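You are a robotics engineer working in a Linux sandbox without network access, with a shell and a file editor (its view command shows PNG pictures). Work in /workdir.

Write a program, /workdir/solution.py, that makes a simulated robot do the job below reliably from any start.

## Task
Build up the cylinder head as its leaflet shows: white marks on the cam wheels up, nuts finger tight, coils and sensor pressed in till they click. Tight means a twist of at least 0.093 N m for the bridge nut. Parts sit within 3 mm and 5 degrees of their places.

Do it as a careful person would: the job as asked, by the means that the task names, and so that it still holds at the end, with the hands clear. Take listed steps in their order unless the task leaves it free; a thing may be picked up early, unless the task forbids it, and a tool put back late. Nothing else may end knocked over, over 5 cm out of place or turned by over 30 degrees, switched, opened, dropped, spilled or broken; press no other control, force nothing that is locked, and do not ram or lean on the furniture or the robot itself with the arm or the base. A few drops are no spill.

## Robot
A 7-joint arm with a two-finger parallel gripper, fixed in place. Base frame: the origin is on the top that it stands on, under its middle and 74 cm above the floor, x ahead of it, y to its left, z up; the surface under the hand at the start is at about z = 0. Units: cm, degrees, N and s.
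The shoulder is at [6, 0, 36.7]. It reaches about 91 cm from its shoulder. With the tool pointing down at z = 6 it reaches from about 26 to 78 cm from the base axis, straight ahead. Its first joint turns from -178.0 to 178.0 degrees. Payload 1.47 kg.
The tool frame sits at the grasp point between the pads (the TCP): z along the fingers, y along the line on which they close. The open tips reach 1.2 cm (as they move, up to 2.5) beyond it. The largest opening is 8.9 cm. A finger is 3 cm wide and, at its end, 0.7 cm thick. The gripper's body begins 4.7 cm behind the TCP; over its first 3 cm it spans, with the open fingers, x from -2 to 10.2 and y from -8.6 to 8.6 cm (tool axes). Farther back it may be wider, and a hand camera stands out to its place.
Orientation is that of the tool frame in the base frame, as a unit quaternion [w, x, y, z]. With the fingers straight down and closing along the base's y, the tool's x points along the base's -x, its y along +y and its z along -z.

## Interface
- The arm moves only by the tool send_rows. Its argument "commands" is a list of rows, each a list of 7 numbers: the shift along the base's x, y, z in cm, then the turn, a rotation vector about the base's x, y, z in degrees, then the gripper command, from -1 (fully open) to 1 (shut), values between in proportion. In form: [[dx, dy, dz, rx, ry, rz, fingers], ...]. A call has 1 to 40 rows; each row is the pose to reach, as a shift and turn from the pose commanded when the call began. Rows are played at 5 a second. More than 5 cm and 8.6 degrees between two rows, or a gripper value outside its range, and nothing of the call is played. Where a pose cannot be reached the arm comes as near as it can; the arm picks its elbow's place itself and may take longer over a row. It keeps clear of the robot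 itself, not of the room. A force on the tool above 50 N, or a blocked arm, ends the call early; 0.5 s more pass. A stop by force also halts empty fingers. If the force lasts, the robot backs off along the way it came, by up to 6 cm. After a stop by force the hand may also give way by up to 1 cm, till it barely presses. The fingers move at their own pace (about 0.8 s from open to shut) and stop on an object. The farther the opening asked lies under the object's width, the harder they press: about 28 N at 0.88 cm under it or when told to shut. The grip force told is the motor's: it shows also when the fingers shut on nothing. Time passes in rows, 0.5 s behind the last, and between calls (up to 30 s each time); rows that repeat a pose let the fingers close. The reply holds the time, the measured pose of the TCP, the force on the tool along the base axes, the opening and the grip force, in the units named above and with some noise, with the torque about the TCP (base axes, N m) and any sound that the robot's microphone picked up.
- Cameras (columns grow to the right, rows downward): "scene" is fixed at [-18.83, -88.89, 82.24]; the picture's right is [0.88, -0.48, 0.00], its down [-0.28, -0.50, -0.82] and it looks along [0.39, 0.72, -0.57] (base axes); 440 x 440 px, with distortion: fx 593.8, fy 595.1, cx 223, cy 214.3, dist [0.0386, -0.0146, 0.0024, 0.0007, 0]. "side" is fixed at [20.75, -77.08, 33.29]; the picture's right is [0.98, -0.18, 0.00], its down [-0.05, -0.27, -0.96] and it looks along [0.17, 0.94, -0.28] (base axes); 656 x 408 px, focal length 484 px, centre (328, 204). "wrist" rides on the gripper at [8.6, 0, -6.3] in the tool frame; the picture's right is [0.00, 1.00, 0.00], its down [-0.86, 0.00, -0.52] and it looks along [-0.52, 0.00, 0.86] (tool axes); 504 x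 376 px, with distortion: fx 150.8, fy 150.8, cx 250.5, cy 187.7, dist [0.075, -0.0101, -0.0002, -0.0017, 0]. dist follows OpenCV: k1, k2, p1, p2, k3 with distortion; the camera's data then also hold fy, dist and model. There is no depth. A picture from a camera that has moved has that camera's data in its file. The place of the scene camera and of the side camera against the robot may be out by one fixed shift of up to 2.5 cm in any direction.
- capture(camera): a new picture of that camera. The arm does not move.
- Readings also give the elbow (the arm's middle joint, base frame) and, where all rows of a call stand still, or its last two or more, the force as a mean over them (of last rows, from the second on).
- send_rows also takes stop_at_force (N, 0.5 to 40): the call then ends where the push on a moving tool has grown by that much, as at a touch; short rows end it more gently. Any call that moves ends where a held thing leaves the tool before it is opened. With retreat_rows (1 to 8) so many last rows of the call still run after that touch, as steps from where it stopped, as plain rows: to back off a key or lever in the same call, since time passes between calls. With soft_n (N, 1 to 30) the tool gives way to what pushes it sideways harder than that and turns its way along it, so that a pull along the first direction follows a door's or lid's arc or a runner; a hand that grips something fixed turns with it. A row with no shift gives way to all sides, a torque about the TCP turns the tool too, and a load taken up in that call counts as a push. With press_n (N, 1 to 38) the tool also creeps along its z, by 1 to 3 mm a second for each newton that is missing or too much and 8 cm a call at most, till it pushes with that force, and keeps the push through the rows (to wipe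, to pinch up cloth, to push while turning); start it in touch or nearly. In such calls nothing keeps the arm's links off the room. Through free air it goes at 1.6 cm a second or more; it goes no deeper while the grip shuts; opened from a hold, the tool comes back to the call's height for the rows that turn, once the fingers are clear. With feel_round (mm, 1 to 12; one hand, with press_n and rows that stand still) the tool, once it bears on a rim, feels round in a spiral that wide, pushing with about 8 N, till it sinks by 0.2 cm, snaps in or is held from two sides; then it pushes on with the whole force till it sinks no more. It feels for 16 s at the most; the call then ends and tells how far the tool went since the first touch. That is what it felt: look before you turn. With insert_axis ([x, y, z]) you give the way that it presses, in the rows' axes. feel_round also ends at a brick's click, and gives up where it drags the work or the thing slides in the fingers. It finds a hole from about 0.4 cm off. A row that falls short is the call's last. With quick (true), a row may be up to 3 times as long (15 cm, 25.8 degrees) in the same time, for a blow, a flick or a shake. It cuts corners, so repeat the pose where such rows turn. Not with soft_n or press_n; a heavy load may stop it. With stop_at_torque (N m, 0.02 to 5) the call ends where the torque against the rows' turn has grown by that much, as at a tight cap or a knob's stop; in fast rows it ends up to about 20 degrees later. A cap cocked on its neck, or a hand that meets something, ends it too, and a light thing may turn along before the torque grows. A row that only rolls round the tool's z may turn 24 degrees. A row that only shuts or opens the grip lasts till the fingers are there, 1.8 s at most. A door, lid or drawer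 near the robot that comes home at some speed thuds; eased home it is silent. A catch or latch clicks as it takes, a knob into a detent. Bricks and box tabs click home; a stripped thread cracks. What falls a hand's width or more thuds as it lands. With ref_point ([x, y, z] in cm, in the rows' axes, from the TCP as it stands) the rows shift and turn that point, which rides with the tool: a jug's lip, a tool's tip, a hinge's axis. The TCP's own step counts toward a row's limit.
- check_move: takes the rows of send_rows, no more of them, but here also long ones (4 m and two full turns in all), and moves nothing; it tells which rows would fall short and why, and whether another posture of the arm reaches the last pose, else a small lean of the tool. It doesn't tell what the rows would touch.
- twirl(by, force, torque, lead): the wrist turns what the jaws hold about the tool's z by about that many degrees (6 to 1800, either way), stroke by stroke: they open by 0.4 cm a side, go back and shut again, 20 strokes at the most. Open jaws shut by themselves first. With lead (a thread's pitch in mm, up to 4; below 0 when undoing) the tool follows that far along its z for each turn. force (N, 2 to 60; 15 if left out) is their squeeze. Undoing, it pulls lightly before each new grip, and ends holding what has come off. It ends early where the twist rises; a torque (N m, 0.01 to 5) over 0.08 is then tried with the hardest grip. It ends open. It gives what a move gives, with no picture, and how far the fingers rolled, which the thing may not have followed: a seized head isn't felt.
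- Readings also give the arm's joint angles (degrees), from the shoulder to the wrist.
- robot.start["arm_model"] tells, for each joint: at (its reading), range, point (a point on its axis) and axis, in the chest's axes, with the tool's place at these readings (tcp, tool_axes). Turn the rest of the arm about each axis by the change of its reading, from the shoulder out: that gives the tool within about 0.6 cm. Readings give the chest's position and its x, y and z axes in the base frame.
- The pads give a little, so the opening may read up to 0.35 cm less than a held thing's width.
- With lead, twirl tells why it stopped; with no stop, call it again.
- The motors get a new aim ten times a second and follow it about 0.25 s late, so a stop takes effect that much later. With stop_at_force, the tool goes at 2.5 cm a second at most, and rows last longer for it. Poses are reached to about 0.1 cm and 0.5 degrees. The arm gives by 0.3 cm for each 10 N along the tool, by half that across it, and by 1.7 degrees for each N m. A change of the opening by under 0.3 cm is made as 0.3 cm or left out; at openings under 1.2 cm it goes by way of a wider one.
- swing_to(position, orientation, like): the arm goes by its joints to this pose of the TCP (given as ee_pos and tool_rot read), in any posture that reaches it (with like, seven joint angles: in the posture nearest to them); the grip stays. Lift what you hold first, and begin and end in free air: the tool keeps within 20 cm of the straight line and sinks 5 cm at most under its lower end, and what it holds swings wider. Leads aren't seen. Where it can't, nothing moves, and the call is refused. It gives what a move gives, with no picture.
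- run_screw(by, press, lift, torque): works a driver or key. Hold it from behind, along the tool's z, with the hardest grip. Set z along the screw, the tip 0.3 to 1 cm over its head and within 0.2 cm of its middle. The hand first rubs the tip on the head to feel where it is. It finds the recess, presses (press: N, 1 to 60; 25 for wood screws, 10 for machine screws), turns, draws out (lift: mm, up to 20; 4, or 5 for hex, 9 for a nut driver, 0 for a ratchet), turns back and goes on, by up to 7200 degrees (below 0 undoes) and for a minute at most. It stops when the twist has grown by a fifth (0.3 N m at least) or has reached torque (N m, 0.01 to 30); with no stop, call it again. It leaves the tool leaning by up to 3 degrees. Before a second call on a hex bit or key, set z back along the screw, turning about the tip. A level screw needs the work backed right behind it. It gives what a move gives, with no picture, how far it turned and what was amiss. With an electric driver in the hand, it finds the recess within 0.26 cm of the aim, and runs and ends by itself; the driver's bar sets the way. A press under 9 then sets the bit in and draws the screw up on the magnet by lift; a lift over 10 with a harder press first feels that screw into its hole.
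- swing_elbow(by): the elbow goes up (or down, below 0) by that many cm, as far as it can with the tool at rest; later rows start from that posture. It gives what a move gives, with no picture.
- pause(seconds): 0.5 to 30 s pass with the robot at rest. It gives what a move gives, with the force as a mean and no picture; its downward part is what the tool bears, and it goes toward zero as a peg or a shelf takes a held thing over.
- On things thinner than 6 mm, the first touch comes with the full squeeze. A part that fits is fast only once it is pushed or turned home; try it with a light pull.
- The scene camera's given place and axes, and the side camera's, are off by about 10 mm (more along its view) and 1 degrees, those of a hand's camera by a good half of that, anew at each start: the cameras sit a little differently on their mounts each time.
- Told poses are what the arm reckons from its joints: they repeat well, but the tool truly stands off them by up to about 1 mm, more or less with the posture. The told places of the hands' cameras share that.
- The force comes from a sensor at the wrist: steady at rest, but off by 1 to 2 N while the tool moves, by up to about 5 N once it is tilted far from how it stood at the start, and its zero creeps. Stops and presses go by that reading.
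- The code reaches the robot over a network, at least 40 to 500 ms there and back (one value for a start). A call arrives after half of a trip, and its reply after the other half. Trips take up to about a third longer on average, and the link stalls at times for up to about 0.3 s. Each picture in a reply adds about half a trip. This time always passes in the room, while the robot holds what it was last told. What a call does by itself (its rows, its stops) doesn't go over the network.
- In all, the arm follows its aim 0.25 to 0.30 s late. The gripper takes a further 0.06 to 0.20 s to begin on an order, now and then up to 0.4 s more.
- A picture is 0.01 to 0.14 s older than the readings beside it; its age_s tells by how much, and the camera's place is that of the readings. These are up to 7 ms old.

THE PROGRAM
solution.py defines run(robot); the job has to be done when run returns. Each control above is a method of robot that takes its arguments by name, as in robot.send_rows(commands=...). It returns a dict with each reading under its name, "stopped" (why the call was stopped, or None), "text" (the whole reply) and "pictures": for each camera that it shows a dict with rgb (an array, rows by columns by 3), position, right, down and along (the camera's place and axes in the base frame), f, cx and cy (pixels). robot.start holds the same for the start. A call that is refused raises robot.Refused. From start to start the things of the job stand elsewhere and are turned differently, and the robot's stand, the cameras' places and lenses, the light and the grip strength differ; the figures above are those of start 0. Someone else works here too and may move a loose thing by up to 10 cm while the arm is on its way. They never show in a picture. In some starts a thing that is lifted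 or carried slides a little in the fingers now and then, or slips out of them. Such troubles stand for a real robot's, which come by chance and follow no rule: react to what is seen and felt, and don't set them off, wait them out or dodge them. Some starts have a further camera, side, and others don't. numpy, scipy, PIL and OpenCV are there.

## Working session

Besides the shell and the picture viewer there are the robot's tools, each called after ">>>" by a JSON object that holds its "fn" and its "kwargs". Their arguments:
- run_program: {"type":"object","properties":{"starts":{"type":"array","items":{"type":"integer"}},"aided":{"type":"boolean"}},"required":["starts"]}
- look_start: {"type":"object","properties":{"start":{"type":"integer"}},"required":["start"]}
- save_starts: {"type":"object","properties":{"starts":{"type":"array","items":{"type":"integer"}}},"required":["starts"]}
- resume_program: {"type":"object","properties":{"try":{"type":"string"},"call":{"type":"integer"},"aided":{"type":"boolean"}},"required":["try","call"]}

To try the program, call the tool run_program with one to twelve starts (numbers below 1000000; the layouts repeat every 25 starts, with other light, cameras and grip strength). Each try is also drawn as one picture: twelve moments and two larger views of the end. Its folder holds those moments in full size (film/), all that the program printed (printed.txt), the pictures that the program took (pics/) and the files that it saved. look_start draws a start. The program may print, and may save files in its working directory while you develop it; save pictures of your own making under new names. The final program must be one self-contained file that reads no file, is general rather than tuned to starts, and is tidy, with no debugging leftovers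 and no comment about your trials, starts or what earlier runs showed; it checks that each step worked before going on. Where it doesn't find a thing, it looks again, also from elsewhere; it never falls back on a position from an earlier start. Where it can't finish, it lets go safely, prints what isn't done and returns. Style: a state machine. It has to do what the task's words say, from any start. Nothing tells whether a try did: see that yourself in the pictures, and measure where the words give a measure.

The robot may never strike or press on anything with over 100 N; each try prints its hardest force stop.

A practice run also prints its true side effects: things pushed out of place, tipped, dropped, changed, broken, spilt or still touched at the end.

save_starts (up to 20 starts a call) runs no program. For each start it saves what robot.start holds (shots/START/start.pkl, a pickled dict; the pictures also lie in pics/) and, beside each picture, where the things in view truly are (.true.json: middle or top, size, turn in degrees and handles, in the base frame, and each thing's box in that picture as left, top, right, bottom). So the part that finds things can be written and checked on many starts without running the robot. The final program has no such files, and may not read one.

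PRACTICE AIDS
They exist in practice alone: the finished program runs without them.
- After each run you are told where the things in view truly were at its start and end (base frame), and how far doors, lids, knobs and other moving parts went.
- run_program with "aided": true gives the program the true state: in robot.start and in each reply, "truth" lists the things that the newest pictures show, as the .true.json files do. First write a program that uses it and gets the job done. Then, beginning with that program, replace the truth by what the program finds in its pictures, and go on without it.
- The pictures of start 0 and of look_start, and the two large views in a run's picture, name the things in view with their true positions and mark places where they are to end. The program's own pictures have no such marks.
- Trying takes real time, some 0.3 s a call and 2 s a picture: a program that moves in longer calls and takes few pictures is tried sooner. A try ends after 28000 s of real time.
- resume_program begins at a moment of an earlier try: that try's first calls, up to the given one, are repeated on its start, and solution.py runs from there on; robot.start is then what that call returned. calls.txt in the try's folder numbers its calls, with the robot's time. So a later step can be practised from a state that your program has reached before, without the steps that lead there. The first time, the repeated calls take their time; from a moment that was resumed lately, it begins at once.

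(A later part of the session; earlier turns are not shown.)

>>> {"fn": "run_program", "kwargs": {"starts": [222,223,224,300,301,302,303,304,305,307,308,310]}}

```text
start 222: the program ran to its end; ended at 2805 s after 1887 calls; force stops 0; side effects: none; picture: runs/048_start222/film.png
truly, at the start (base frame, cm): cylinder head middle [33.0, 1.2, 6.3], turned -140.0 degrees; bucket tappet middle [-8.3, -25.5, 1.3], turned 175.0 degrees; bucket tappet middle [27.8, -22.7, 1.3], turned -111.0 degrees; bucket tappet middle [8.5, -18.5, 2.3], turned 39.0 degrees; bucket tappet middle [14.6, -35.3, 1.3], turned -13.0 degrees; bucket tappet middle [2.4, -32.9, 1.3], turned 91.0 degrees; bucket tappet middle [22.5, -24.7, 1.3], turned 136.0 degrees; bucket tappet middle [35.9, -46.2, 1.3], turned -88.0 degrees; bucket tappet middle [19.1, -31.3, 1.3], turned 148.0 degrees; inlet camshaft middle [67.8, 19.3, 4.0], turned -119.0 degrees; exhaust camshaft middle [75.9, 14.9, 4.0], turned -119.0 degrees; bearing bridge middle [55.8, 26.9, 1.1], turned -51.0 degrees; bearing bridge middle [44.2, 20.3, 1.1], turned 33.0 degrees; bridge nut middle [35.9, -22.4, 0.7], turned -152.0 degrees; bridge nut middle [33.8, -17.8, 0.7], turned -21.0 degrees; bridge nut middle [40.5, -19.7, 0.7], turned 126.0 degrees
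truly, at the end (base frame, cm): cylinder head middle [33.0, 1.2, 6.3], turned -141.0 degrees; bucket tappet middle [35.2, -2.4, 6.7], turned -150.0 degrees; bucket tappet middle [38.7, 0.5, 6.7], turned 173.0 degrees; bucket tappet middle [32.3, -4.8, 6.7], turned 7.0 degrees; bucket tappet middle [36.3, 9.4, 6.7], turned 102.0 degrees; bucket tappet middle [33.4, 7.0, 6.7], turned -88.0 degrees; bucket tappet middle [29.8, 4.0, 6.7], turned -67.0 degrees; bucket tappet middle [26.9, 1.6, 6.7], turned 85.0 degrees; bucket tappet middle [41.6, 2.9, 6.7], turned 58.0 degrees; inlet camshaft middle [33.1, 6.8, 9.6], turned -141.0 degrees; exhaust camshaft middle [38.4, 0.3, 9.6], turned -141.0 degrees; bearing bridge middle [26.9, -3.7, 10.7], turned -141.0 degrees; bearing bridge middle [41.6, 8.3, 10.7], turned -140.0 degrees; bridge nut middle [45.8, 3.2, 12.4], turned -161.0 degrees; bridge nut middle [22.7, 1.3, 12.4], turned -30.0 degrees; bridge nut middle [31.1, -8.8, 12.4], turned 35.0 degrees
pick: the sensor is not where it was
The cylinder head is built up.

start 223: the program ran to its end; ended at 3662 s after 1913 calls; force stops 0; side effects: none; picture: runs/048_start223/film.png
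truly, at the start (base frame, cm): cylinder head middle [34.4, 14.1, 6.3], turned 92.0 degrees; bucket tappet middle [18.9, 9.4, 1.3], turned -10.0 degrees; bucket tappet middle [27.5, -2.4, 1.3], turned 29.0 degrees; bucket tappet middle [5.8, -32.7, 1.3], turned -33.0 degrees; bucket tappet middle [33.1, -30.3, 1.3], turned -56.0 degrees; bucket tappet middle [37.0, -8.6, 1.3], turned 169.0 degrees; bucket tappet middle [33.6, -38.1, 1.3], turned -177.0 degrees; bucket tappet middle [46.5, -43.7, 1.3], turned 48.0 degrees; bucket tappet middle [28.5, -36.8, 1.3], turned -1.0 degrees; inlet camshaft middle [31.7, 42.9, 4.0], turned -99.0 degrees; exhaust camshaft middle [52.0, 48.4, 2.3], turned 71.0 degrees; bearing bridge middle [22.1, 40.5, 1.1], turned 0.0 degrees; bearing bridge middle [11.9, 34.3, 1.1], turned 144.0 degrees; bridge nut middle [38.6, -1.8, 0.7], turned -130.0 degrees; bridge nut middle [13.6, -41.7, 0.7], turned 101.0 degrees; bridge nut middle [22.8, -6.9, 0.7], turned 4.0 degrees
truly, at the end (base frame, cm): cylinder head middle [34.4, 14.0, 6.3], turned 93.0 degrees; bucket tappet middle [30.0, 18.2, 6.7], turned 135.0 degrees; bucket tappet middle [38.4, 18.6, 6.7], turned 28.0 degrees; bucket tappet middle [30.4, 9.8, 6.7], turned 78.0 degrees; bucket tappet middle [30.5, 6.0, 6.7], turned 22.0 degrees; bucket tappet middle [38.6, 14.8, 6.7], turned 38.0 degrees; bucket tappet middle [38.8, 10.2, 6.7], turned -136.0 degrees; bucket tappet middle [30.2, 14.4, 6.7], turned 39.0 degrees; bucket tappet middle [38.9, 6.4, 6.7], turned 12.0 degrees; inlet camshaft middle [38.7, 10.4, 9.6], turned 93.0 degrees; exhaust camshaft middle [30.3, 10.2, 9.6], turned 93.0 degrees; bearing bridge middle [34.9, 2.8, 10.7], turned -88.0 degrees; bearing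 bridge middle [34.1, 21.8, 10.7], turned 93.0 degrees; bridge nut middle [40.6, 22.1, 12.4], turned -54.0 degrees; bridge nut middle [41.5, 3.1, 12.4], turned 7.0 degrees; bridge nut middle [27.4, 21.5, 12.4], turned -54.0 degrees
The cylinder head is built up.

start 224: the program ran to its end; ended at 3614 s after 1979 calls; force stops 0; side effects: none; picture: runs/048_start224/film.png
truly, at the start (base frame, cm): cylinder head middle [27.5, 23.8, 6.3], turned -78.0 degrees; bucket tappet middle [37.7, 4.7, 1.3], turned 107.0 degrees; bucket tappet middle [35.0, -22.1, 1.3], turned 119.0 degrees; bucket tappet middle [26.5, -30.5, 1.3], turned 166.0 degrees; bucket tappet middle [9.7, -28.2, 1.3], turned -71.0 degrees; bucket tappet middle [36.0, -30.3, 1.3], turned -109.0 degrees; bucket tappet middle [35.1, -13.1, 1.3], turned 67.0 degrees; bucket tappet middle [44.3, 10.2, 1.3], turned -91.0 degrees; bucket tappet middle [21.3, 3.1, 1.3], turned 169.0 degrees; inlet camshaft middle [20.5, 58.1, 2.3], turned 0.0 degrees; exhaust camshaft middle [51.1, 63.1, 2.2], turned 140.0 degrees; bearing bridge middle [12.8, 50.2, 1.1], turned -74.0 degrees; bearing bridge middle [3.9, 27.4, 1.1], turned 166.0 degrees; bridge nut middle [46.5, -32.7, 0.7], turned -25.0 degrees; bridge nut middle [29.2, 6.7, 0.7], turned 44.0 degrees; bridge nut middle [49.8, -19.0, 0.7], turned -11.0 degrees
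truly, at the end (base frame, cm): cylinder head middle [27.5, 23.7, 6.3], turned -78.0 degrees; bucket tappet middle [23.5, 22.3, 6.7], turned -111.0 degrees; bucket tappet middle [30.8, 28.5, 6.7], turned -166.0 degrees; bucket tappet middle [22.5, 26.8, 6.7], turned 139.0 degrees; bucket tappet middle [24.3, 18.6, 6.7], turned -74.0 degrees; bucket tappet middle [21.8, 30.5, 6.7], turned 68.0 degrees; bucket tappet middle [31.7, 24.0, 6.7], turned 0.0 degrees; bucket tappet middle [30.1, 32.3, 6.7], turned -163.0 degrees; bucket tappet middle [32.5, 20.3, 6.7], turned -91.0 degrees; inlet camshaft middle [22.6, 26.5, 9.6], turned -78.0 degrees; exhaust camshaft middle [30.9, 28.2, 9.6], turned -78.0 degrees; bearing bridge middle [25.3, 34.8, 10.7], turned 101.0 degrees; bearing bridge middle [29.1, 16.1, 10.7], turned 101.0 degrees; bridge nut middle [31.7, 36.0, 12.4], turned 13.0 degrees; bridge nut middle [22.6, 14.8, 12.4], turned 92.0 degrees; bridge nut middle [18.8, 33.4, 12.4], turned 89.0 degrees
pick: the tappet was not gripped as planned
push: the coil was pushed out, to be gripped
The cylinder head is built up.

start 300: the program ran to its end; ended at 3097 s after 2077 calls; force stops 0; side effects: none; picture: runs/048_start300/film.png
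truly, at the start (base frame, cm): cylinder head middle [28.0, 18.3, 6.3], turned -90.0 degrees; bucket tappet middle [42.9, 1.4, 1.3], turned 63.0 degrees; bucket tappet middle [27.9, -31.1, 1.3], turned 45.0 degrees; bucket tappet middle [21.5, -22.0, 2.3], turned 42.0 degrees; bucket tappet middle [34.5, -15.9, 1.3], turned -17.0 degrees; bucket tappet middle [33.8, -4.0, 1.3], turned -166.0 degrees; bucket tappet middle [29.0, 1.7, 1.3], turned 43.0 degrees; bucket tappet middle [22.1, -32.4, 1.3], turned -42.0 degrees; bucket tappet middle [56.7, -5.3, 1.3], turned 19.0 degrees; inlet camshaft middle [30.5, 57.1, 4.0], turned -81.0 degrees; exhaust camshaft middle [39.6, 58.6, 4.0], turned -81.0 degrees; bearing bridge middle [16.1, 50.4, 1.1], turned 133.0 degrees; bearing bridge middle [15.5, 38.2, 1.1], turned -67.0 degrees; bridge nut middle [44.3, 19.4, 0.7], turned -124.0 degrees; bridge nut middle [50.5, -16.6, 0.7], turned -129.0 degrees; bridge nut middle [51.7, -6.0, 0.7], turned -33.0 degrees
truly, at the end (base frame, cm): cylinder head middle [28.0, 18.3, 6.3], turned -90.0 degrees; bucket tappet middle [32.2, 26.1, 6.7], turned -122.0 degrees; bucket tappet middle [23.8, 26.1, 6.7], turned -64.0 degrees; bucket tappet middle [23.8, 13.9, 6.7], turned -172.0 degrees; bucket tappet middle [23.8, 17.7, 6.7], turned -39.0 degrees; bucket tappet middle [32.2, 17.7, 6.7], turned -40.0 degrees; bucket tappet middle [32.2, 13.9, 6.7], turned 43.0 degrees; bucket tappet middle [23.8, 22.3, 6.7], turned 81.0 degrees; bucket tappet middle [32.2, 22.3, 6.7], turned 126.0 degrees; inlet camshaft middle [23.8, 22.1, 9.6], turned -90.0 degrees; exhaust camshaft middle [32.2, 22.0, 9.6], turned -90.0 degrees; bearing bridge middle [28.0, 10.5, 10.7], turned 90.0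 degrees; bearing bridge middle [28.0, 29.6, 10.7], turned -90.0 degrees; bridge nut middle [21.4, 29.5, 12.4], turned 54.0 degrees; bridge nut middle [34.6, 29.5, 12.4], turned -41.0 degrees; bridge nut middle [34.6, 10.5, 12.4], turned 60.0 degrees
pick: the sensor lies differently
The cylinder head is built up.

start 301: the program ran to its end; ended at 3540 s after 2092 calls; force stops 0; side effects: none; picture: runs/048_start301/film.png
truly, at the start (base frame, cm): cylinder head middle [31.7, 4.0, 6.3], turned -91.0 degrees; bucket tappet middle [26.9, -14.3, 1.3], turned 76.0 degrees; bucket tappet middle [31.1, -25.6, 1.3], turned 17.0 degrees; bucket tappet middle [18.6, -40.6, 1.3], turned -94.0 degrees; bucket tappet middle [7.3, -45.1, 1.3], turned 30.0 degrees; bucket tappet middle [35.4, -19.5, 1.3], turned 69.0 degrees; bucket tappet middle [53.2, -34.1, 1.3], turned 49.0 degrees; bucket tappet middle [26.8, -50.1, 1.3], turned 172.0 degrees; bucket tappet middle [36.5, -48.9, 1.3], turned -63.0 degrees; inlet camshaft middle [31.3, 36.7, 4.0], turned -76.0 degrees; exhaust camshaft middle [40.2, 38.8, 4.0], turned -76.0 degrees; bearing bridge middle [8.0, 25.5, 1.1], turned -94.0 degrees; bearing bridge middle [7.1, 37.1, 1.1], turned -59.0 degrees; bridge nut middle [46.7, -48.3, 0.7], turned -170.0 degrees; bridge nut middle [43.3, -12.3, 0.7], turned 89.0 degrees; bridge nut middle [44.1, -19.7, 0.7], turned 157.0 degrees
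truly, at the end (base frame, cm): cylinder head middle [31.8, 4.0, 6.3], turned -91.0 degrees; bucket tappet middle [35.9, -0.5, 6.7], turned 119.0 degrees; bucket tappet middle [27.6, 8.1, 6.7], turned 121.0 degrees; bucket tappet middle [27.7, 11.9, 6.7], turned 80.0 degrees; bucket tappet middle [36.1, 11.7, 6.7], turned 130.0 degrees; bucket tappet middle [36.0, 7.9, 6.7], turned -102.0 degrees; bucket tappet middle [27.5, -0.4, 6.7], turned 87.0 degrees; bucket tappet middle [27.5, 3.5, 6.7], turned -108.0 degrees; bucket tappet middle [35.9, 3.3, 6.7], turned 87.0 degrees; inlet camshaft middle [27.6, 7.7, 9.6], turned -91.0 degrees; exhaust camshaft middle [36.0, 7.5, 9.6], turned -91.0 degrees; bearing bridge middle [31.6, -3.8, 10.7], turned -91.0 degrees; bearing bridge middle [32.1, 15.2, 10.7], turned -91.0 degrees; bridge nut middle [38.6, 15.0, 12.4], turned -96.0 degrees; bridge nut middle [38.2, -4.0, 12.4], turned 139.0 degrees; bridge nut middle [25.4, 15.3, 12.4], turned 26.0 degrees
pick: the coil is not where it was
The cylinder head is built up.

start 302: the program ran to its end; ended at 3339 s after 2237 calls; force stops 0; side effects: none; picture: runs/048_start302/film.png
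truly, at the start (base frame, cm): cylinder head middle [35.1, 4.5, 6.3], turned -45.0 degrees; bucket tappet middle [45.4, -7.6, 1.3], turned -143.0 degrees; bucket tappet middle [54.3, -6.1, 1.3], turned 136.0 degrees; bucket tappet middle [69.3, -20.4, 1.3], turned -164.0 degrees; bucket tappet middle [34.8, -16.4, 1.3], turned 101.0 degrees; bucket tappet middle [53.8, 7.1, 1.3], turned -29.0 degrees; bucket tappet middle [58.0, -9.4, 1.3], turned 35.0 degrees; bucket tappet middle [65.7, -33.2, 1.3], turned -113.0 degrees; bucket tappet middle [82.3, -21.6, 1.3], turned -108.0 degrees; inlet camshaft middle [6.0, 31.1, 4.0], turned -29.0 degrees; exhaust camshaft middle [10.5, 39.2, 4.0], turned -29.0 degrees; bearing bridge middle [17.8, 11.8, 1.1], turned 124.0 degrees; bearing bridge middle [20.3, 47.4, 1.1], turned 55.0 degrees; bridge nut middle [57.4, -38.6, 0.7], turned 20.0 degrees; bridge nut middle [83.9, -12.2, 0.7], turned -146.0 degrees; bridge nut middle [51.4, -2.6, 0.7], turned 94.0 degrees
truly, at the end (base frame, cm): cylinder head middle [35.1, 4.4, 6.3], turned -45.0 degrees; bucket tappet middle [26.7, 7.0, 6.7], turned -136.0 degrees; bucket tappet middle [29.3, 4.2, 6.7], turned 170.0 degrees; bucket tappet middle [38.5, 6.9, 6.7], turned -87.0 degrees; bucket tappet middle [35.3, 10.2, 6.7], turned -80.0 degrees; bucket tappet middle [32.6, 12.9, 6.7], turned -47.0 degrees; bucket tappet middle [32.6, 1.0, 6.7], turned 128.0 degrees; bucket tappet middle [35.3, -1.7, 6.7], turned -104.0 degrees; bucket tappet middle [41.2, 4.3, 6.7], turned -131.0 degrees; inlet camshaft middle [29.6, 4.0, 9.6], turned -45.0 degrees; exhaust camshaft middle [35.5, 10.0, 9.6], turned -45.0 degrees; bearing bridge middle [27.2, 12.4, 10.7], turned 135.0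 degrees; bearing bridge middle [40.7, -1.2, 10.7], turned -45.0 degrees; bridge nut middle [31.9, 17.0, 12.4], turned 173.0 degrees; bridge nut middle [36.0, -5.8, 12.4], turned -146.0 degrees; bridge nut middle [22.6, 7.7, 12.4], turned 48.0 degrees
push: the bridge was pushed out, to be gripped
push: the bridge was pushed out, to be gripped
push: the bridge was pushed out, to be gripped
start_nut: the nut's thread did not take
insert: the nut did not go in
insert: the nut did not go in
The cylinder head is built up.

start 303: the program ran to its end; ended at 2998 s after 1901 calls; force stops 0; side effects: none; picture: runs/048_start303/film.png
truly, at the start (base frame, cm): cylinder head middle [25.6, 18.9, 6.3], turned -88.0 degrees; bucket tappet middle [56.9, -12.8, 1.3], turned 141.0 degrees; bucket tappet middle [23.7, -34.4, 1.3], turned -10.0 degrees; bucket tappet middle [32.6, -17.1, 1.3], turned 71.0 degrees; bucket tappet middle [31.9, -9.8, 1.3], turned 103.0 degrees; bucket tappet middle [50.0, -13.2, 1.3], turned -116.0 degrees; bucket tappet middle [45.1, -36.9, 1.3], turned -9.0 degrees; bucket tappet middle [8.5, -23.8, 1.3], turned -5.0 degrees; bucket tappet middle [39.5, 0.7, 1.3], turned 127.0 degrees; inlet camshaft middle [33.6, 48.0, 4.0], turned -90.0 degrees; exhaust camshaft middle [42.8, 48.0, 4.0], turned -90.0 degrees; bearing bridge middle [1.2, 44.3, 1.1], turned -78.0 degrees; bearing bridge middle [20.8, 38.1, 1.1], turned 91.0 degrees; bridge nut middle [44.3, 17.0, 0.7], turned -79.0 degrees; bridge nut middle [40.5, -3.7, 0.7], turned 176.0 degrees; bridge nut middle [36.2, -11.4, 0.7], turned -20.0 degrees
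truly, at the end (base frame, cm): cylinder head middle [25.5, 18.9, 6.3], turned -88.0 degrees; bucket tappet middle [21.3, 18.1, 6.7], turned -30.0 degrees; bucket tappet middle [21.1, 26.5, 6.7], turned 143.0 degrees; bucket tappet middle [29.6, 23.0, 6.7], turned 22.0 degrees; bucket tappet middle [21.4, 14.3, 6.7], turned -176.0 degrees; bucket tappet middle [29.5, 26.7, 6.7], turned 151.0 degrees; bucket tappet middle [29.7, 18.4, 6.7], turned 26.0 degrees; bucket tappet middle [29.8, 14.6, 6.7], turned -172.0 degrees; bucket tappet middle [21.2, 22.7, 6.7], turned -46.0 degrees; inlet camshaft middle [21.2, 22.4, 9.6], turned -88.0 degrees; exhaust camshaft middle [29.6, 22.7, 9.6], turned -88.0 degrees; bearing bridge middle [25.2, 30.1, 10.7], turned 91.0 degrees; bearing bridge middle [25.7, 11.0, 10.7], turned -89.0 degrees; bridge nut middle [18.6, 29.9, 12.4], turned 24.0 degrees; bridge nut middle [31.8, 30.2, 12.4], turned -69.0 degrees; bridge nut middle [19.1, 10.9, 12.4], turned -154.0 degrees
pick: the bridge was not gripped as planned
start_nut: the nut's thread did not take
insert: the nut slid in the fingers
The cylinder head is built up.

start 304: the program ran to its end; ended at 3917 s after 2131 calls; force stops 0; side effects: none; picture: runs/048_start304/film.png
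truly, at the start (base frame, cm): cylinder head middle [28.0, 13.3, 6.3], turned -90.0 degrees; bucket tappet middle [35.0, -14.9, 1.3], turned -53.0 degrees; bucket tappet middle [50.9, -14.6, 1.3], turned -90.0 degrees; bucket tappet middle [31.7, -3.2, 1.3], turned -121.0 degrees; bucket tappet middle [35.5, -28.8, 1.3], turned -170.0 degrees; bucket tappet middle [42.0, 0.7, 1.3], turned -27.0 degrees; bucket tappet middle [23.0, -40.8, 1.3], turned 175.0 degrees; bucket tappet middle [36.7, -35.1, 1.3], turned -140.0 degrees; bucket tappet middle [33.2, -21.6, 1.3], turned 4.0 degrees; inlet camshaft middle [36.4, 50.4, 4.0], turned -90.0 degrees; exhaust camshaft middle [55.2, 57.1, 2.3], turned 59.0 degrees; bearing bridge middle [6.9, 41.5, 1.1], turned -104.0 degrees; bearing bridge middle [27.8, 38.7, 1.1], turned 9.0 degrees; bridge nut middle [42.1, 18.4, 0.7], turned -71.0 degrees; bridge nut middle [18.4, -38.6, 0.7], turned 32.0 degrees; bridge nut middle [33.1, -16.9, 0.7], turned 50.0 degrees
truly, at the end (base frame, cm): cylinder head middle [28.0, 13.2, 6.3], turned -90.0 degrees; bucket tappet middle [23.7, 8.8, 6.7], turned -16.0 degrees; bucket tappet middle [32.2, 17.2, 6.7], turned 66.0 degrees; bucket tappet middle [32.2, 8.8, 6.7], turned -102.0 degrees; bucket tappet middle [23.8, 21.0, 6.7], turned -129.0 degrees; bucket tappet middle [23.8, 12.6, 6.7], turned 39.0 degrees; bucket tappet middle [32.1, 21.0, 6.7], turned -137.0 degrees; bucket tappet middle [23.8, 17.2, 6.7], turned 79.0 degrees; bucket tappet middle [32.1, 12.6, 6.7], turned 1.0 degrees; inlet camshaft middle [23.8, 16.9, 9.6], turned -90.0 degrees; exhaust camshaft middle [32.2, 16.9, 9.6], turned -90.0 degrees; bearing bridge middle [27.9, 24.5, 10.7], turned 90.0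 degrees; bearing bridge middle [28.0, 5.4, 10.7], turned -90.0 degrees; bridge nut middle [34.6, 5.4, 12.4], turned -49.0 degrees; bridge nut middle [21.4, 24.4, 12.4], turned 138.0 degrees; bridge nut middle [34.6, 24.4, 12.4], turned 40.0 degrees
pick: the coil is not where it was
The cylinder head is built up.

start 305: the program ran to its end; ended at 3538 s after 2226 calls; force stops 0; side effects: head bridge on the floor; picture: runs/048_start305/film.png
truly, at the start (base frame, cm): cylinder head middle [28.0, 28.3, 6.3], turned -90.0 degrees; bucket tappet middle [20.0, 12.5, 1.3], turned -76.0 degrees; bucket tappet middle [32.7, 7.9, 1.3], turned -74.0 degrees; bucket tappet middle [17.6, -19.8, 1.3], turned 91.0 degrees; bucket tappet middle [35.1, 2.1, 1.3], turned -107.0 degrees; bucket tappet middle [40.8, 18.5, 1.3], turned -87.0 degrees; bucket tappet middle [27.5, 0.0, 2.3], turned 90.0 degrees; bucket tappet middle [23.5, -21.0, 1.3], turned -34.0 degrees; bucket tappet middle [42.4, 13.5, 1.3], turned -91.0 degrees; inlet camshaft middle [29.8, 60.6, 2.3], turned 88.0 degrees; exhaust camshaft middle [42.8, 68.2, 4.0], turned -83.0 degrees; bearing bridge middle [17.0, 53.4, 1.1], turned -136.0 degrees; bearing bridge middle [13.9, 73.1, 1.1], turned 59.0 degrees; bridge nut middle [59.4, 5.5, 0.7], turned 12.0 degrees; bridge nut middle [25.8, 12.5, 0.7], turned -125.0 degrees; bridge nut middle [51.4, -14.7, 0.7], turned -78.0 degrees
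truly, at the end (base frame, cm): cylinder head middle [28.0, 28.3, 6.3], turned -90.0 degrees; bucket tappet middle [23.8, 23.9, 6.7], turned -174.0 degrees; bucket tappet middle [32.2, 32.3, 6.7], turned 24.0 degrees; bucket tappet middle [32.2, 27.7, 6.7], turned 136.0 degrees; bucket tappet middle [23.8, 32.3, 6.7], turned -50.0 degrees; bucket tappet middle [23.8, 36.1, 6.7], turned 46.0 degrees; bucket tappet middle [32.2, 23.9, 6.7], turned -157.0 degrees; bucket tappet middle [23.8, 27.7, 6.7], turned 169.0 degrees; bucket tappet middle [32.2, 36.1, 6.7], turned 83.0 degrees; inlet camshaft middle [23.8, 32.0, 9.6], turned -90.0 degrees; exhaust camshaft middle [32.2, 32.0, 9.6], turned -90.0 degrees; bearing bridge middle [-68.3, 33.1, -72.9], turned -167.0 degrees; bearing bridge middle [28.1, 39.5, 10.7], turned 90.0 degrees; bridge nut middle [59.4, 5.5, 0.7], turned 12.0 degrees; bridge nut middle [25.8, 12.5, 0.7], turned -125.0 degrees; bridge nut middle [51.4, -14.7, 0.7], turned -78.0 degrees
carry: the arm was stopped: the held thing left the tool; the commanded pose is now the measured one
pick: the tappet is out of reach
pick: the tappet seems to have been moved
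insert: the hand was stopped on its way down: stopped in row 7: the force on the tool changed by as much as was asked; the commanded pose now lies on the row's line, as far along as the tool got
carry: the arm was stopped: the held thing left the tool; the commanded pose is now the measured one
carry: the arm was stopped: the held thing left the tool; the commanded pose is now the measured one
pick: the bridge was not gripped as planned
examine: no bridge is where one seemed to be
examine: no bridge is where one seemed to be
examine: no bridge is where one seemed to be
examine: no bridge is where one seemed to be
examine: no bridge is where one seemed to be
examine: no bridge is where one seemed to be
examine: no bridge is where one seemed to be
pick: the bridge was not gripped as planned
pick: the bridge was not gripped as planned
examine: no bridge is where one seemed to be
push: the bridge lies differently
push: the bridge was pushed out, to be gripped
Not done: not fitted: bridge, nut, nut, nut, nut, coil, coil, sensor

start 307: the program ran to its end; ended at 3515 s after 2139 calls; force stops 0; side effects: none; picture: runs/048_start307/film.png
truly, at the start (base frame, cm): cylinder head middle [24.6, 19.1, 6.3], turned -83.0 degrees; bucket tappet middle [40.0, 8.7, 1.3], turned 130.0 degrees; bucket tappet middle [34.5, -1.6, 1.3], turned 143.0 degrees; bucket tappet middle [21.5, -10.0, 2.3], turned 143.0 degrees; bucket tappet middle [32.5, -34.4, 1.3], turned -15.0 degrees; bucket tappet middle [34.1, -9.5, 1.3], turned -175.0 degrees; bucket tappet middle [57.1, -4.5, 1.3], turned -69.0 degrees; bucket tappet middle [34.1, -21.4, 1.3], turned -12.0 degrees; bucket tappet middle [8.6, -24.1, 1.3], turned -174.0 degrees; inlet camshaft middle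 [14.4, 54.6, 2.3], turned -8.0 degrees; exhaust camshaft middle [42.0, 53.6, 2.9], turned -171.0 degrees; bearing bridge middle [14.1, 38.5, 1.1], turned 111.0 degrees; bearing bridge middle [5.9, 45.7, 1.1], turned 97.0 degrees; bridge nut middle [48.4, -15.6, 0.7], turned -74.0 degrees; bridge nut middle [41.0, 0.4, 0.7], turned -99.0 degrees; bridge nut middle [39.5, -26.0, 0.7], turned 51.0 degrees
truly, at the end (base frame, cm): cylinder head middle [24.7, 19.2, 6.3], turned -83.0 degrees; bucket tappet middle [20.0, 22.6, 6.7], turned -72.0 degrees; bucket tappet middle [28.9, 19.1, 6.7], turned 104.0 degrees; bucket tappet middle [29.4, 15.3, 6.7], turned -138.0 degrees; bucket tappet middle [19.5, 26.3, 6.7], turned 124.0 degrees; bucket tappet middle [20.6, 18.0, 6.7], turned -125.0 degrees; bucket tappet middle [28.3, 23.6, 6.7], turned 60.0 degrees; bucket tappet middle [27.9, 27.4, 6.7], turned 108.0 degrees; bucket tappet middle [21.0, 14.3, 6.7], turned -13.0 degrees; inlet camshaft middle [20.0, 22.3, 9.6], turned -83.0 degrees; exhaust camshaft middle [28.4, 23.3, 9.6], turned -83.0 degrees; bearing bridge middle [25.7, 11.4, 10.7], turned -83.0 degrees; bearing bridge middle [23.3, 30.3, 10.7], turned -83.0 degrees; bridge nut middle [29.8, 31.1, 12.4], turned 26.0 degrees; bridge nut middle [19.1, 10.6, 12.4], turned -39.0 degrees; bridge nut middle [16.7, 29.4, 12.4], turned -107.0 degrees
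pick: the tappet was not gripped as planned
insert: the coil slid in the fingers
The cylinder head is built up.

start 308: the program ran to its end; ended at 3547 s after 1946 calls; force stops 0; side effects: none; picture: runs/048_start308/film.png
truly, at the start (base frame, cm): cylinder head middle [31.0, 7.9, 6.3], turned -91.0 degrees; bucket tappet middle [34.4, -43.2, 1.3], turned 121.0 degrees; bucket tappet middle [15.9, -16.4, 2.3], turned 94.0 degrees; bucket tappet middle [30.9, -36.8, 1.3], turned -47.0 degrees; bucket tappet middle [22.9, -45.4, 1.3], turned -117.0 degrees; bucket tappet middle [18.2, -36.2, 1.3], turned 88.0 degrees; bucket tappet middle [52.7, -15.5, 1.3], turned -46.0 degrees; bucket tappet middle [32.0, -28.6, 1.3], turned -123.0 degrees; bucket tappet middle [54.4, -36.7, 1.3], turned 5.0 degrees; inlet camshaft middle [33.5, 37.1, 4.0], turned -87.0 degrees; exhaust camshaft middle [53.7, 49.7, 2.3], turned 106.0 degrees; bearing bridge middle [20.6, 31.5, 1.1], turned 131.0 degrees; bearing bridge middle [11.7, 49.2, 1.1], turned 17.0 degrees; bridge nut middle [44.0, -7.9, 0.7], turned -63.0 degrees; bridge nut middle [35.6, -9.7, 0.7], turned 38.0 degrees; bridge nut middle [50.1, -34.9, 0.7], turned -91.0 degrees
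truly, at the end (base frame, cm): cylinder head middle [31.0, 8.0, 6.3], turned -91.0 degrees; bucket tappet middle [35.1, 7.3, 6.7], turned 76.0 degrees; bucket tappet middle [35.1, 3.5, 6.7], turned -160.0 degrees; bucket tappet middle [26.9, 15.8, 6.7], turned -85.0 degrees; bucket tappet middle [35.2, 11.9, 6.7], turned -32.0 degrees; bucket tappet middle [26.8, 12.0, 6.7], turned -135.0 degrees; bucket tappet middle [26.8, 7.4, 6.7], turned 26.0 degrees; bucket tappet middle [35.3, 15.7, 6.7], turned -106.0 degrees; bucket tappet middle [26.7, 3.6, 6.7], turned 121.0 degrees; inlet camshaft middle [26.8, 11.7, 9.6], turned -91.0 degrees; exhaust camshaft middle [35.2, 11.5, 9.6], turned -91.0 degrees; bearing bridge middle [30.7, 0.1, 10.7], turned 89.0 degrees; bearing bridge middle [31.2, 19.2, 10.7], turned -91.0 degrees; bridge nut middle [24.2, 0.3, 12.4], turned 95.0 degrees; bridge nut middle [37.4, 0.0, 12.4], turned 33.0 degrees; bridge nut middle [37.8, 19.0, 12.4], turned -11.0 degrees
insert: the tappet slid in the fingers
pick: the bridge was not gripped as planned
pick: the arm was stopped: stopped in row 4: the held thing left the tool; the commanded pose is now the measured one
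pick: the coil is not where it was
The cylinder head is built up.

start 310: the program ran to its end; ended at 3149 s after 2071 calls; force stops 0; side effects: none; picture: runs/048_start310/film.png
truly, at the start (base frame, cm): cylinder head middle [46.9, 14.3, 6.3], turned -135.0 degrees; bucket tappet middle [32.1, 24.9, 1.3], turned -76.0 degrees; bucket tappet middle [34.1, -5.5, 1.3], turned 42.0 degrees; bucket tappet middle [42.7, -4.6, 1.3], turned 69.0 degrees; bucket tappet middle [17.0, -21.6, 1.3], turned 123.0 degrees; bucket tappet middle [27.6, -13.8, 1.3], turned -78.0 degrees; bucket tappet middle [10.3, -20.3, 1.3], turned 44.0 degrees; bucket tappet middle [31.5, -10.1, 1.3], turned -160.0 degrees; bucket tappet middle [30.2, 18.5, 1.3], turned 121.0 degrees; inlet camshaft middle [70.1, 41.1, 2.3], turned 45.0 degrees; exhaust camshaft middle [81.9, 28.4, 4.0], turned -135.0 degrees; bearing bridge middle [54.0, 55.1, 1.1], turned -32.0 degrees; bearing bridge middle [33.0, 39.0, 1.1], turned 123.0 degrees; bridge nut middle [35.1, -28.2, 0.7], turned 20.0 degrees; bridge nut middle [38.4, -23.9, 0.7], turned 4.0 degrees; bridge nut middle [37.3, -3.0, 0.7], turned 128.0 degrees
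truly, at the end (base frame, cm): cylinder head middle [46.9, 14.3, 6.3], turned -135.0 degrees; bucket tappet middle [52.7, 14.2, 6.7], turned 100.0 degrees; bucket tappet middle [49.4, 22.9, 6.7], turned 72.0 degrees; bucket tappet middle [40.8, 14.2, 6.7], turned -116.0 degrees; bucket tappet middle [49.5, 10.9, 6.7], turned -1.0 degrees; bucket tappet middle [46.8, 8.3, 6.7], turned 163.0 degrees; bucket tappet middle [43.5, 16.9, 6.7], turned 62.0 degrees; inlet camshaft middle [46.5, 19.9, 9.6], turned -135.0 degrees; exhaust camshaft middle [52.5, 14.0, 9.6], turned -135.0 degrees; bearing bridge middle [41.4, 8.8, 10.7], turned 45.0 degrees; bearing bridge middle [54.8, 22.3, 10.7], turned 45.0 degrees; bridge nut middle [50.1, 26.9, 12.4], turned -12.0 degrees; bridge nut middle [46.1, 4.2, 12.4], turned -99.0 degrees; bridge nut middle [36.8, 13.5, 12.4], turned -69.0 degrees; bridge nut middle [59.5, 17.7, 12.4], turned -154.0 degrees; ignition coil middle [51.1, 18.5, 9.6], turned 119.0 degrees
push: the coil was pushed out, to be gripped
The cylinder head is built up.
```

```bash
cd /workdir; ls; ls runs | tail -15; wc -l src/*.py solution.py
```

```text
__pycache__
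build.sh
core.py
dev
pics
runs
shots
solution.py
src
src_041
src_043
src_045
start0
v
045_start221
046_start219
047_start219
048_start222
048_start223
048_start224
048_start300
048_start301
048_start302
048_start303
048_start304
048_start305
048_start307
048_start308
048_start310
    20 src/00_head.py
   221 src/10_geometry.py
   136 src/20_robot.py
   269 src/30_things.py
   125 src/40_view.py
   123 src/50_fit.py
   215 src/55_search.py
    94 src/57_examine.py
   160 src/60_paths.py
   273 src/62_grips.py
   100 src/63_scene.py
   288 src/64_plans.py
    58 src/65_viewpoints.py
   160 src/70_arm.py
    69 src/75_nut.py
   647 src/80_job.py
  3043 solution.py
  6001 total
```

```bash
cd /workdir; ls runs/048_start305 | head -50; wc runs/048_start305/log.txt; grep -nE '^!|Traceback' runs/048_start305/log.txt
```

```text
calls.txt
exam1233.pkl
exam1439.pkl
exam1474.pkl
exam1566.pkl
exam1620.pkl
exam1699.pkl
exam1709.pkl
exam1811.pkl
exam1846.pkl
exam1924.pkl
exam1975.pkl
exam2056.pkl
exam465.pkl
exam646.pkl
exam873.pkl
exam972.pkl
film
film.png
hand1001.pkl
hand1005.pkl
hand1101.pkl
hand1106.pkl
hand111.pkl
hand116.pkl
hand121.pkl
hand125.pkl
hand1253.pkl
hand1258.pkl
hand1263.pkl
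hand1267.pkl
hand157.pkl
hand162.pkl
hand167.pkl
hand171.pkl
hand203.pkl
hand208.pkl
hand213.pkl
hand217.pkl
hand248.pkl
hand253.pkl
hand258.pkl
hand262.pkl
hand294.pkl
hand299.pkl
hand305.pkl
hand309.pkl
hand341.pkl
hand346.pkl
hand352.pkl
  513  3549 21415 runs/048_start305/log.txt
124:! carry: the arm was stopped: the held thing left the tool; the commanded pose is now the measured one
142:! pick: the tappet is out of reach
167:! pick: the tappet seems to have been moved
241:! insert: the hand was stopped on its way down: stopped in row 7: the force on the tool changed by as much as was asked; the commanded pose now lies on the row's line, as far along as the tool got
246:! carry: the arm was stopped: the held thing left the tool; the commanded pose is now the measured one
321:! carry: the arm was stopped: the held thing left the tool; the commanded pose is now the measured one
369:! pick: the bridge was not gripped as planned
384:! examine: no bridge is where one seemed to be
390:! examine: no bridge is where one seemed to be
402:! examine: no bridge is where one seemed to be
411:! examine: no bridge is where one seemed to be
420:! examine: no bridge is where one seemed to be
426:! examine: no bridge is where one seemed to be
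438:! examine: no bridge is where one seemed to be
450:! pick: the bridge was not gripped as planned
465:! pick: the bridge was not gripped as planned
474:! examine: no bridge is where one seemed to be
490:! push: the bridge lies differently
498:! push: the bridge was pushed out, to be gripped
513:! Not done: not fitted: bridge, nut, nut, nut, nut, coil, coil, sensor
```

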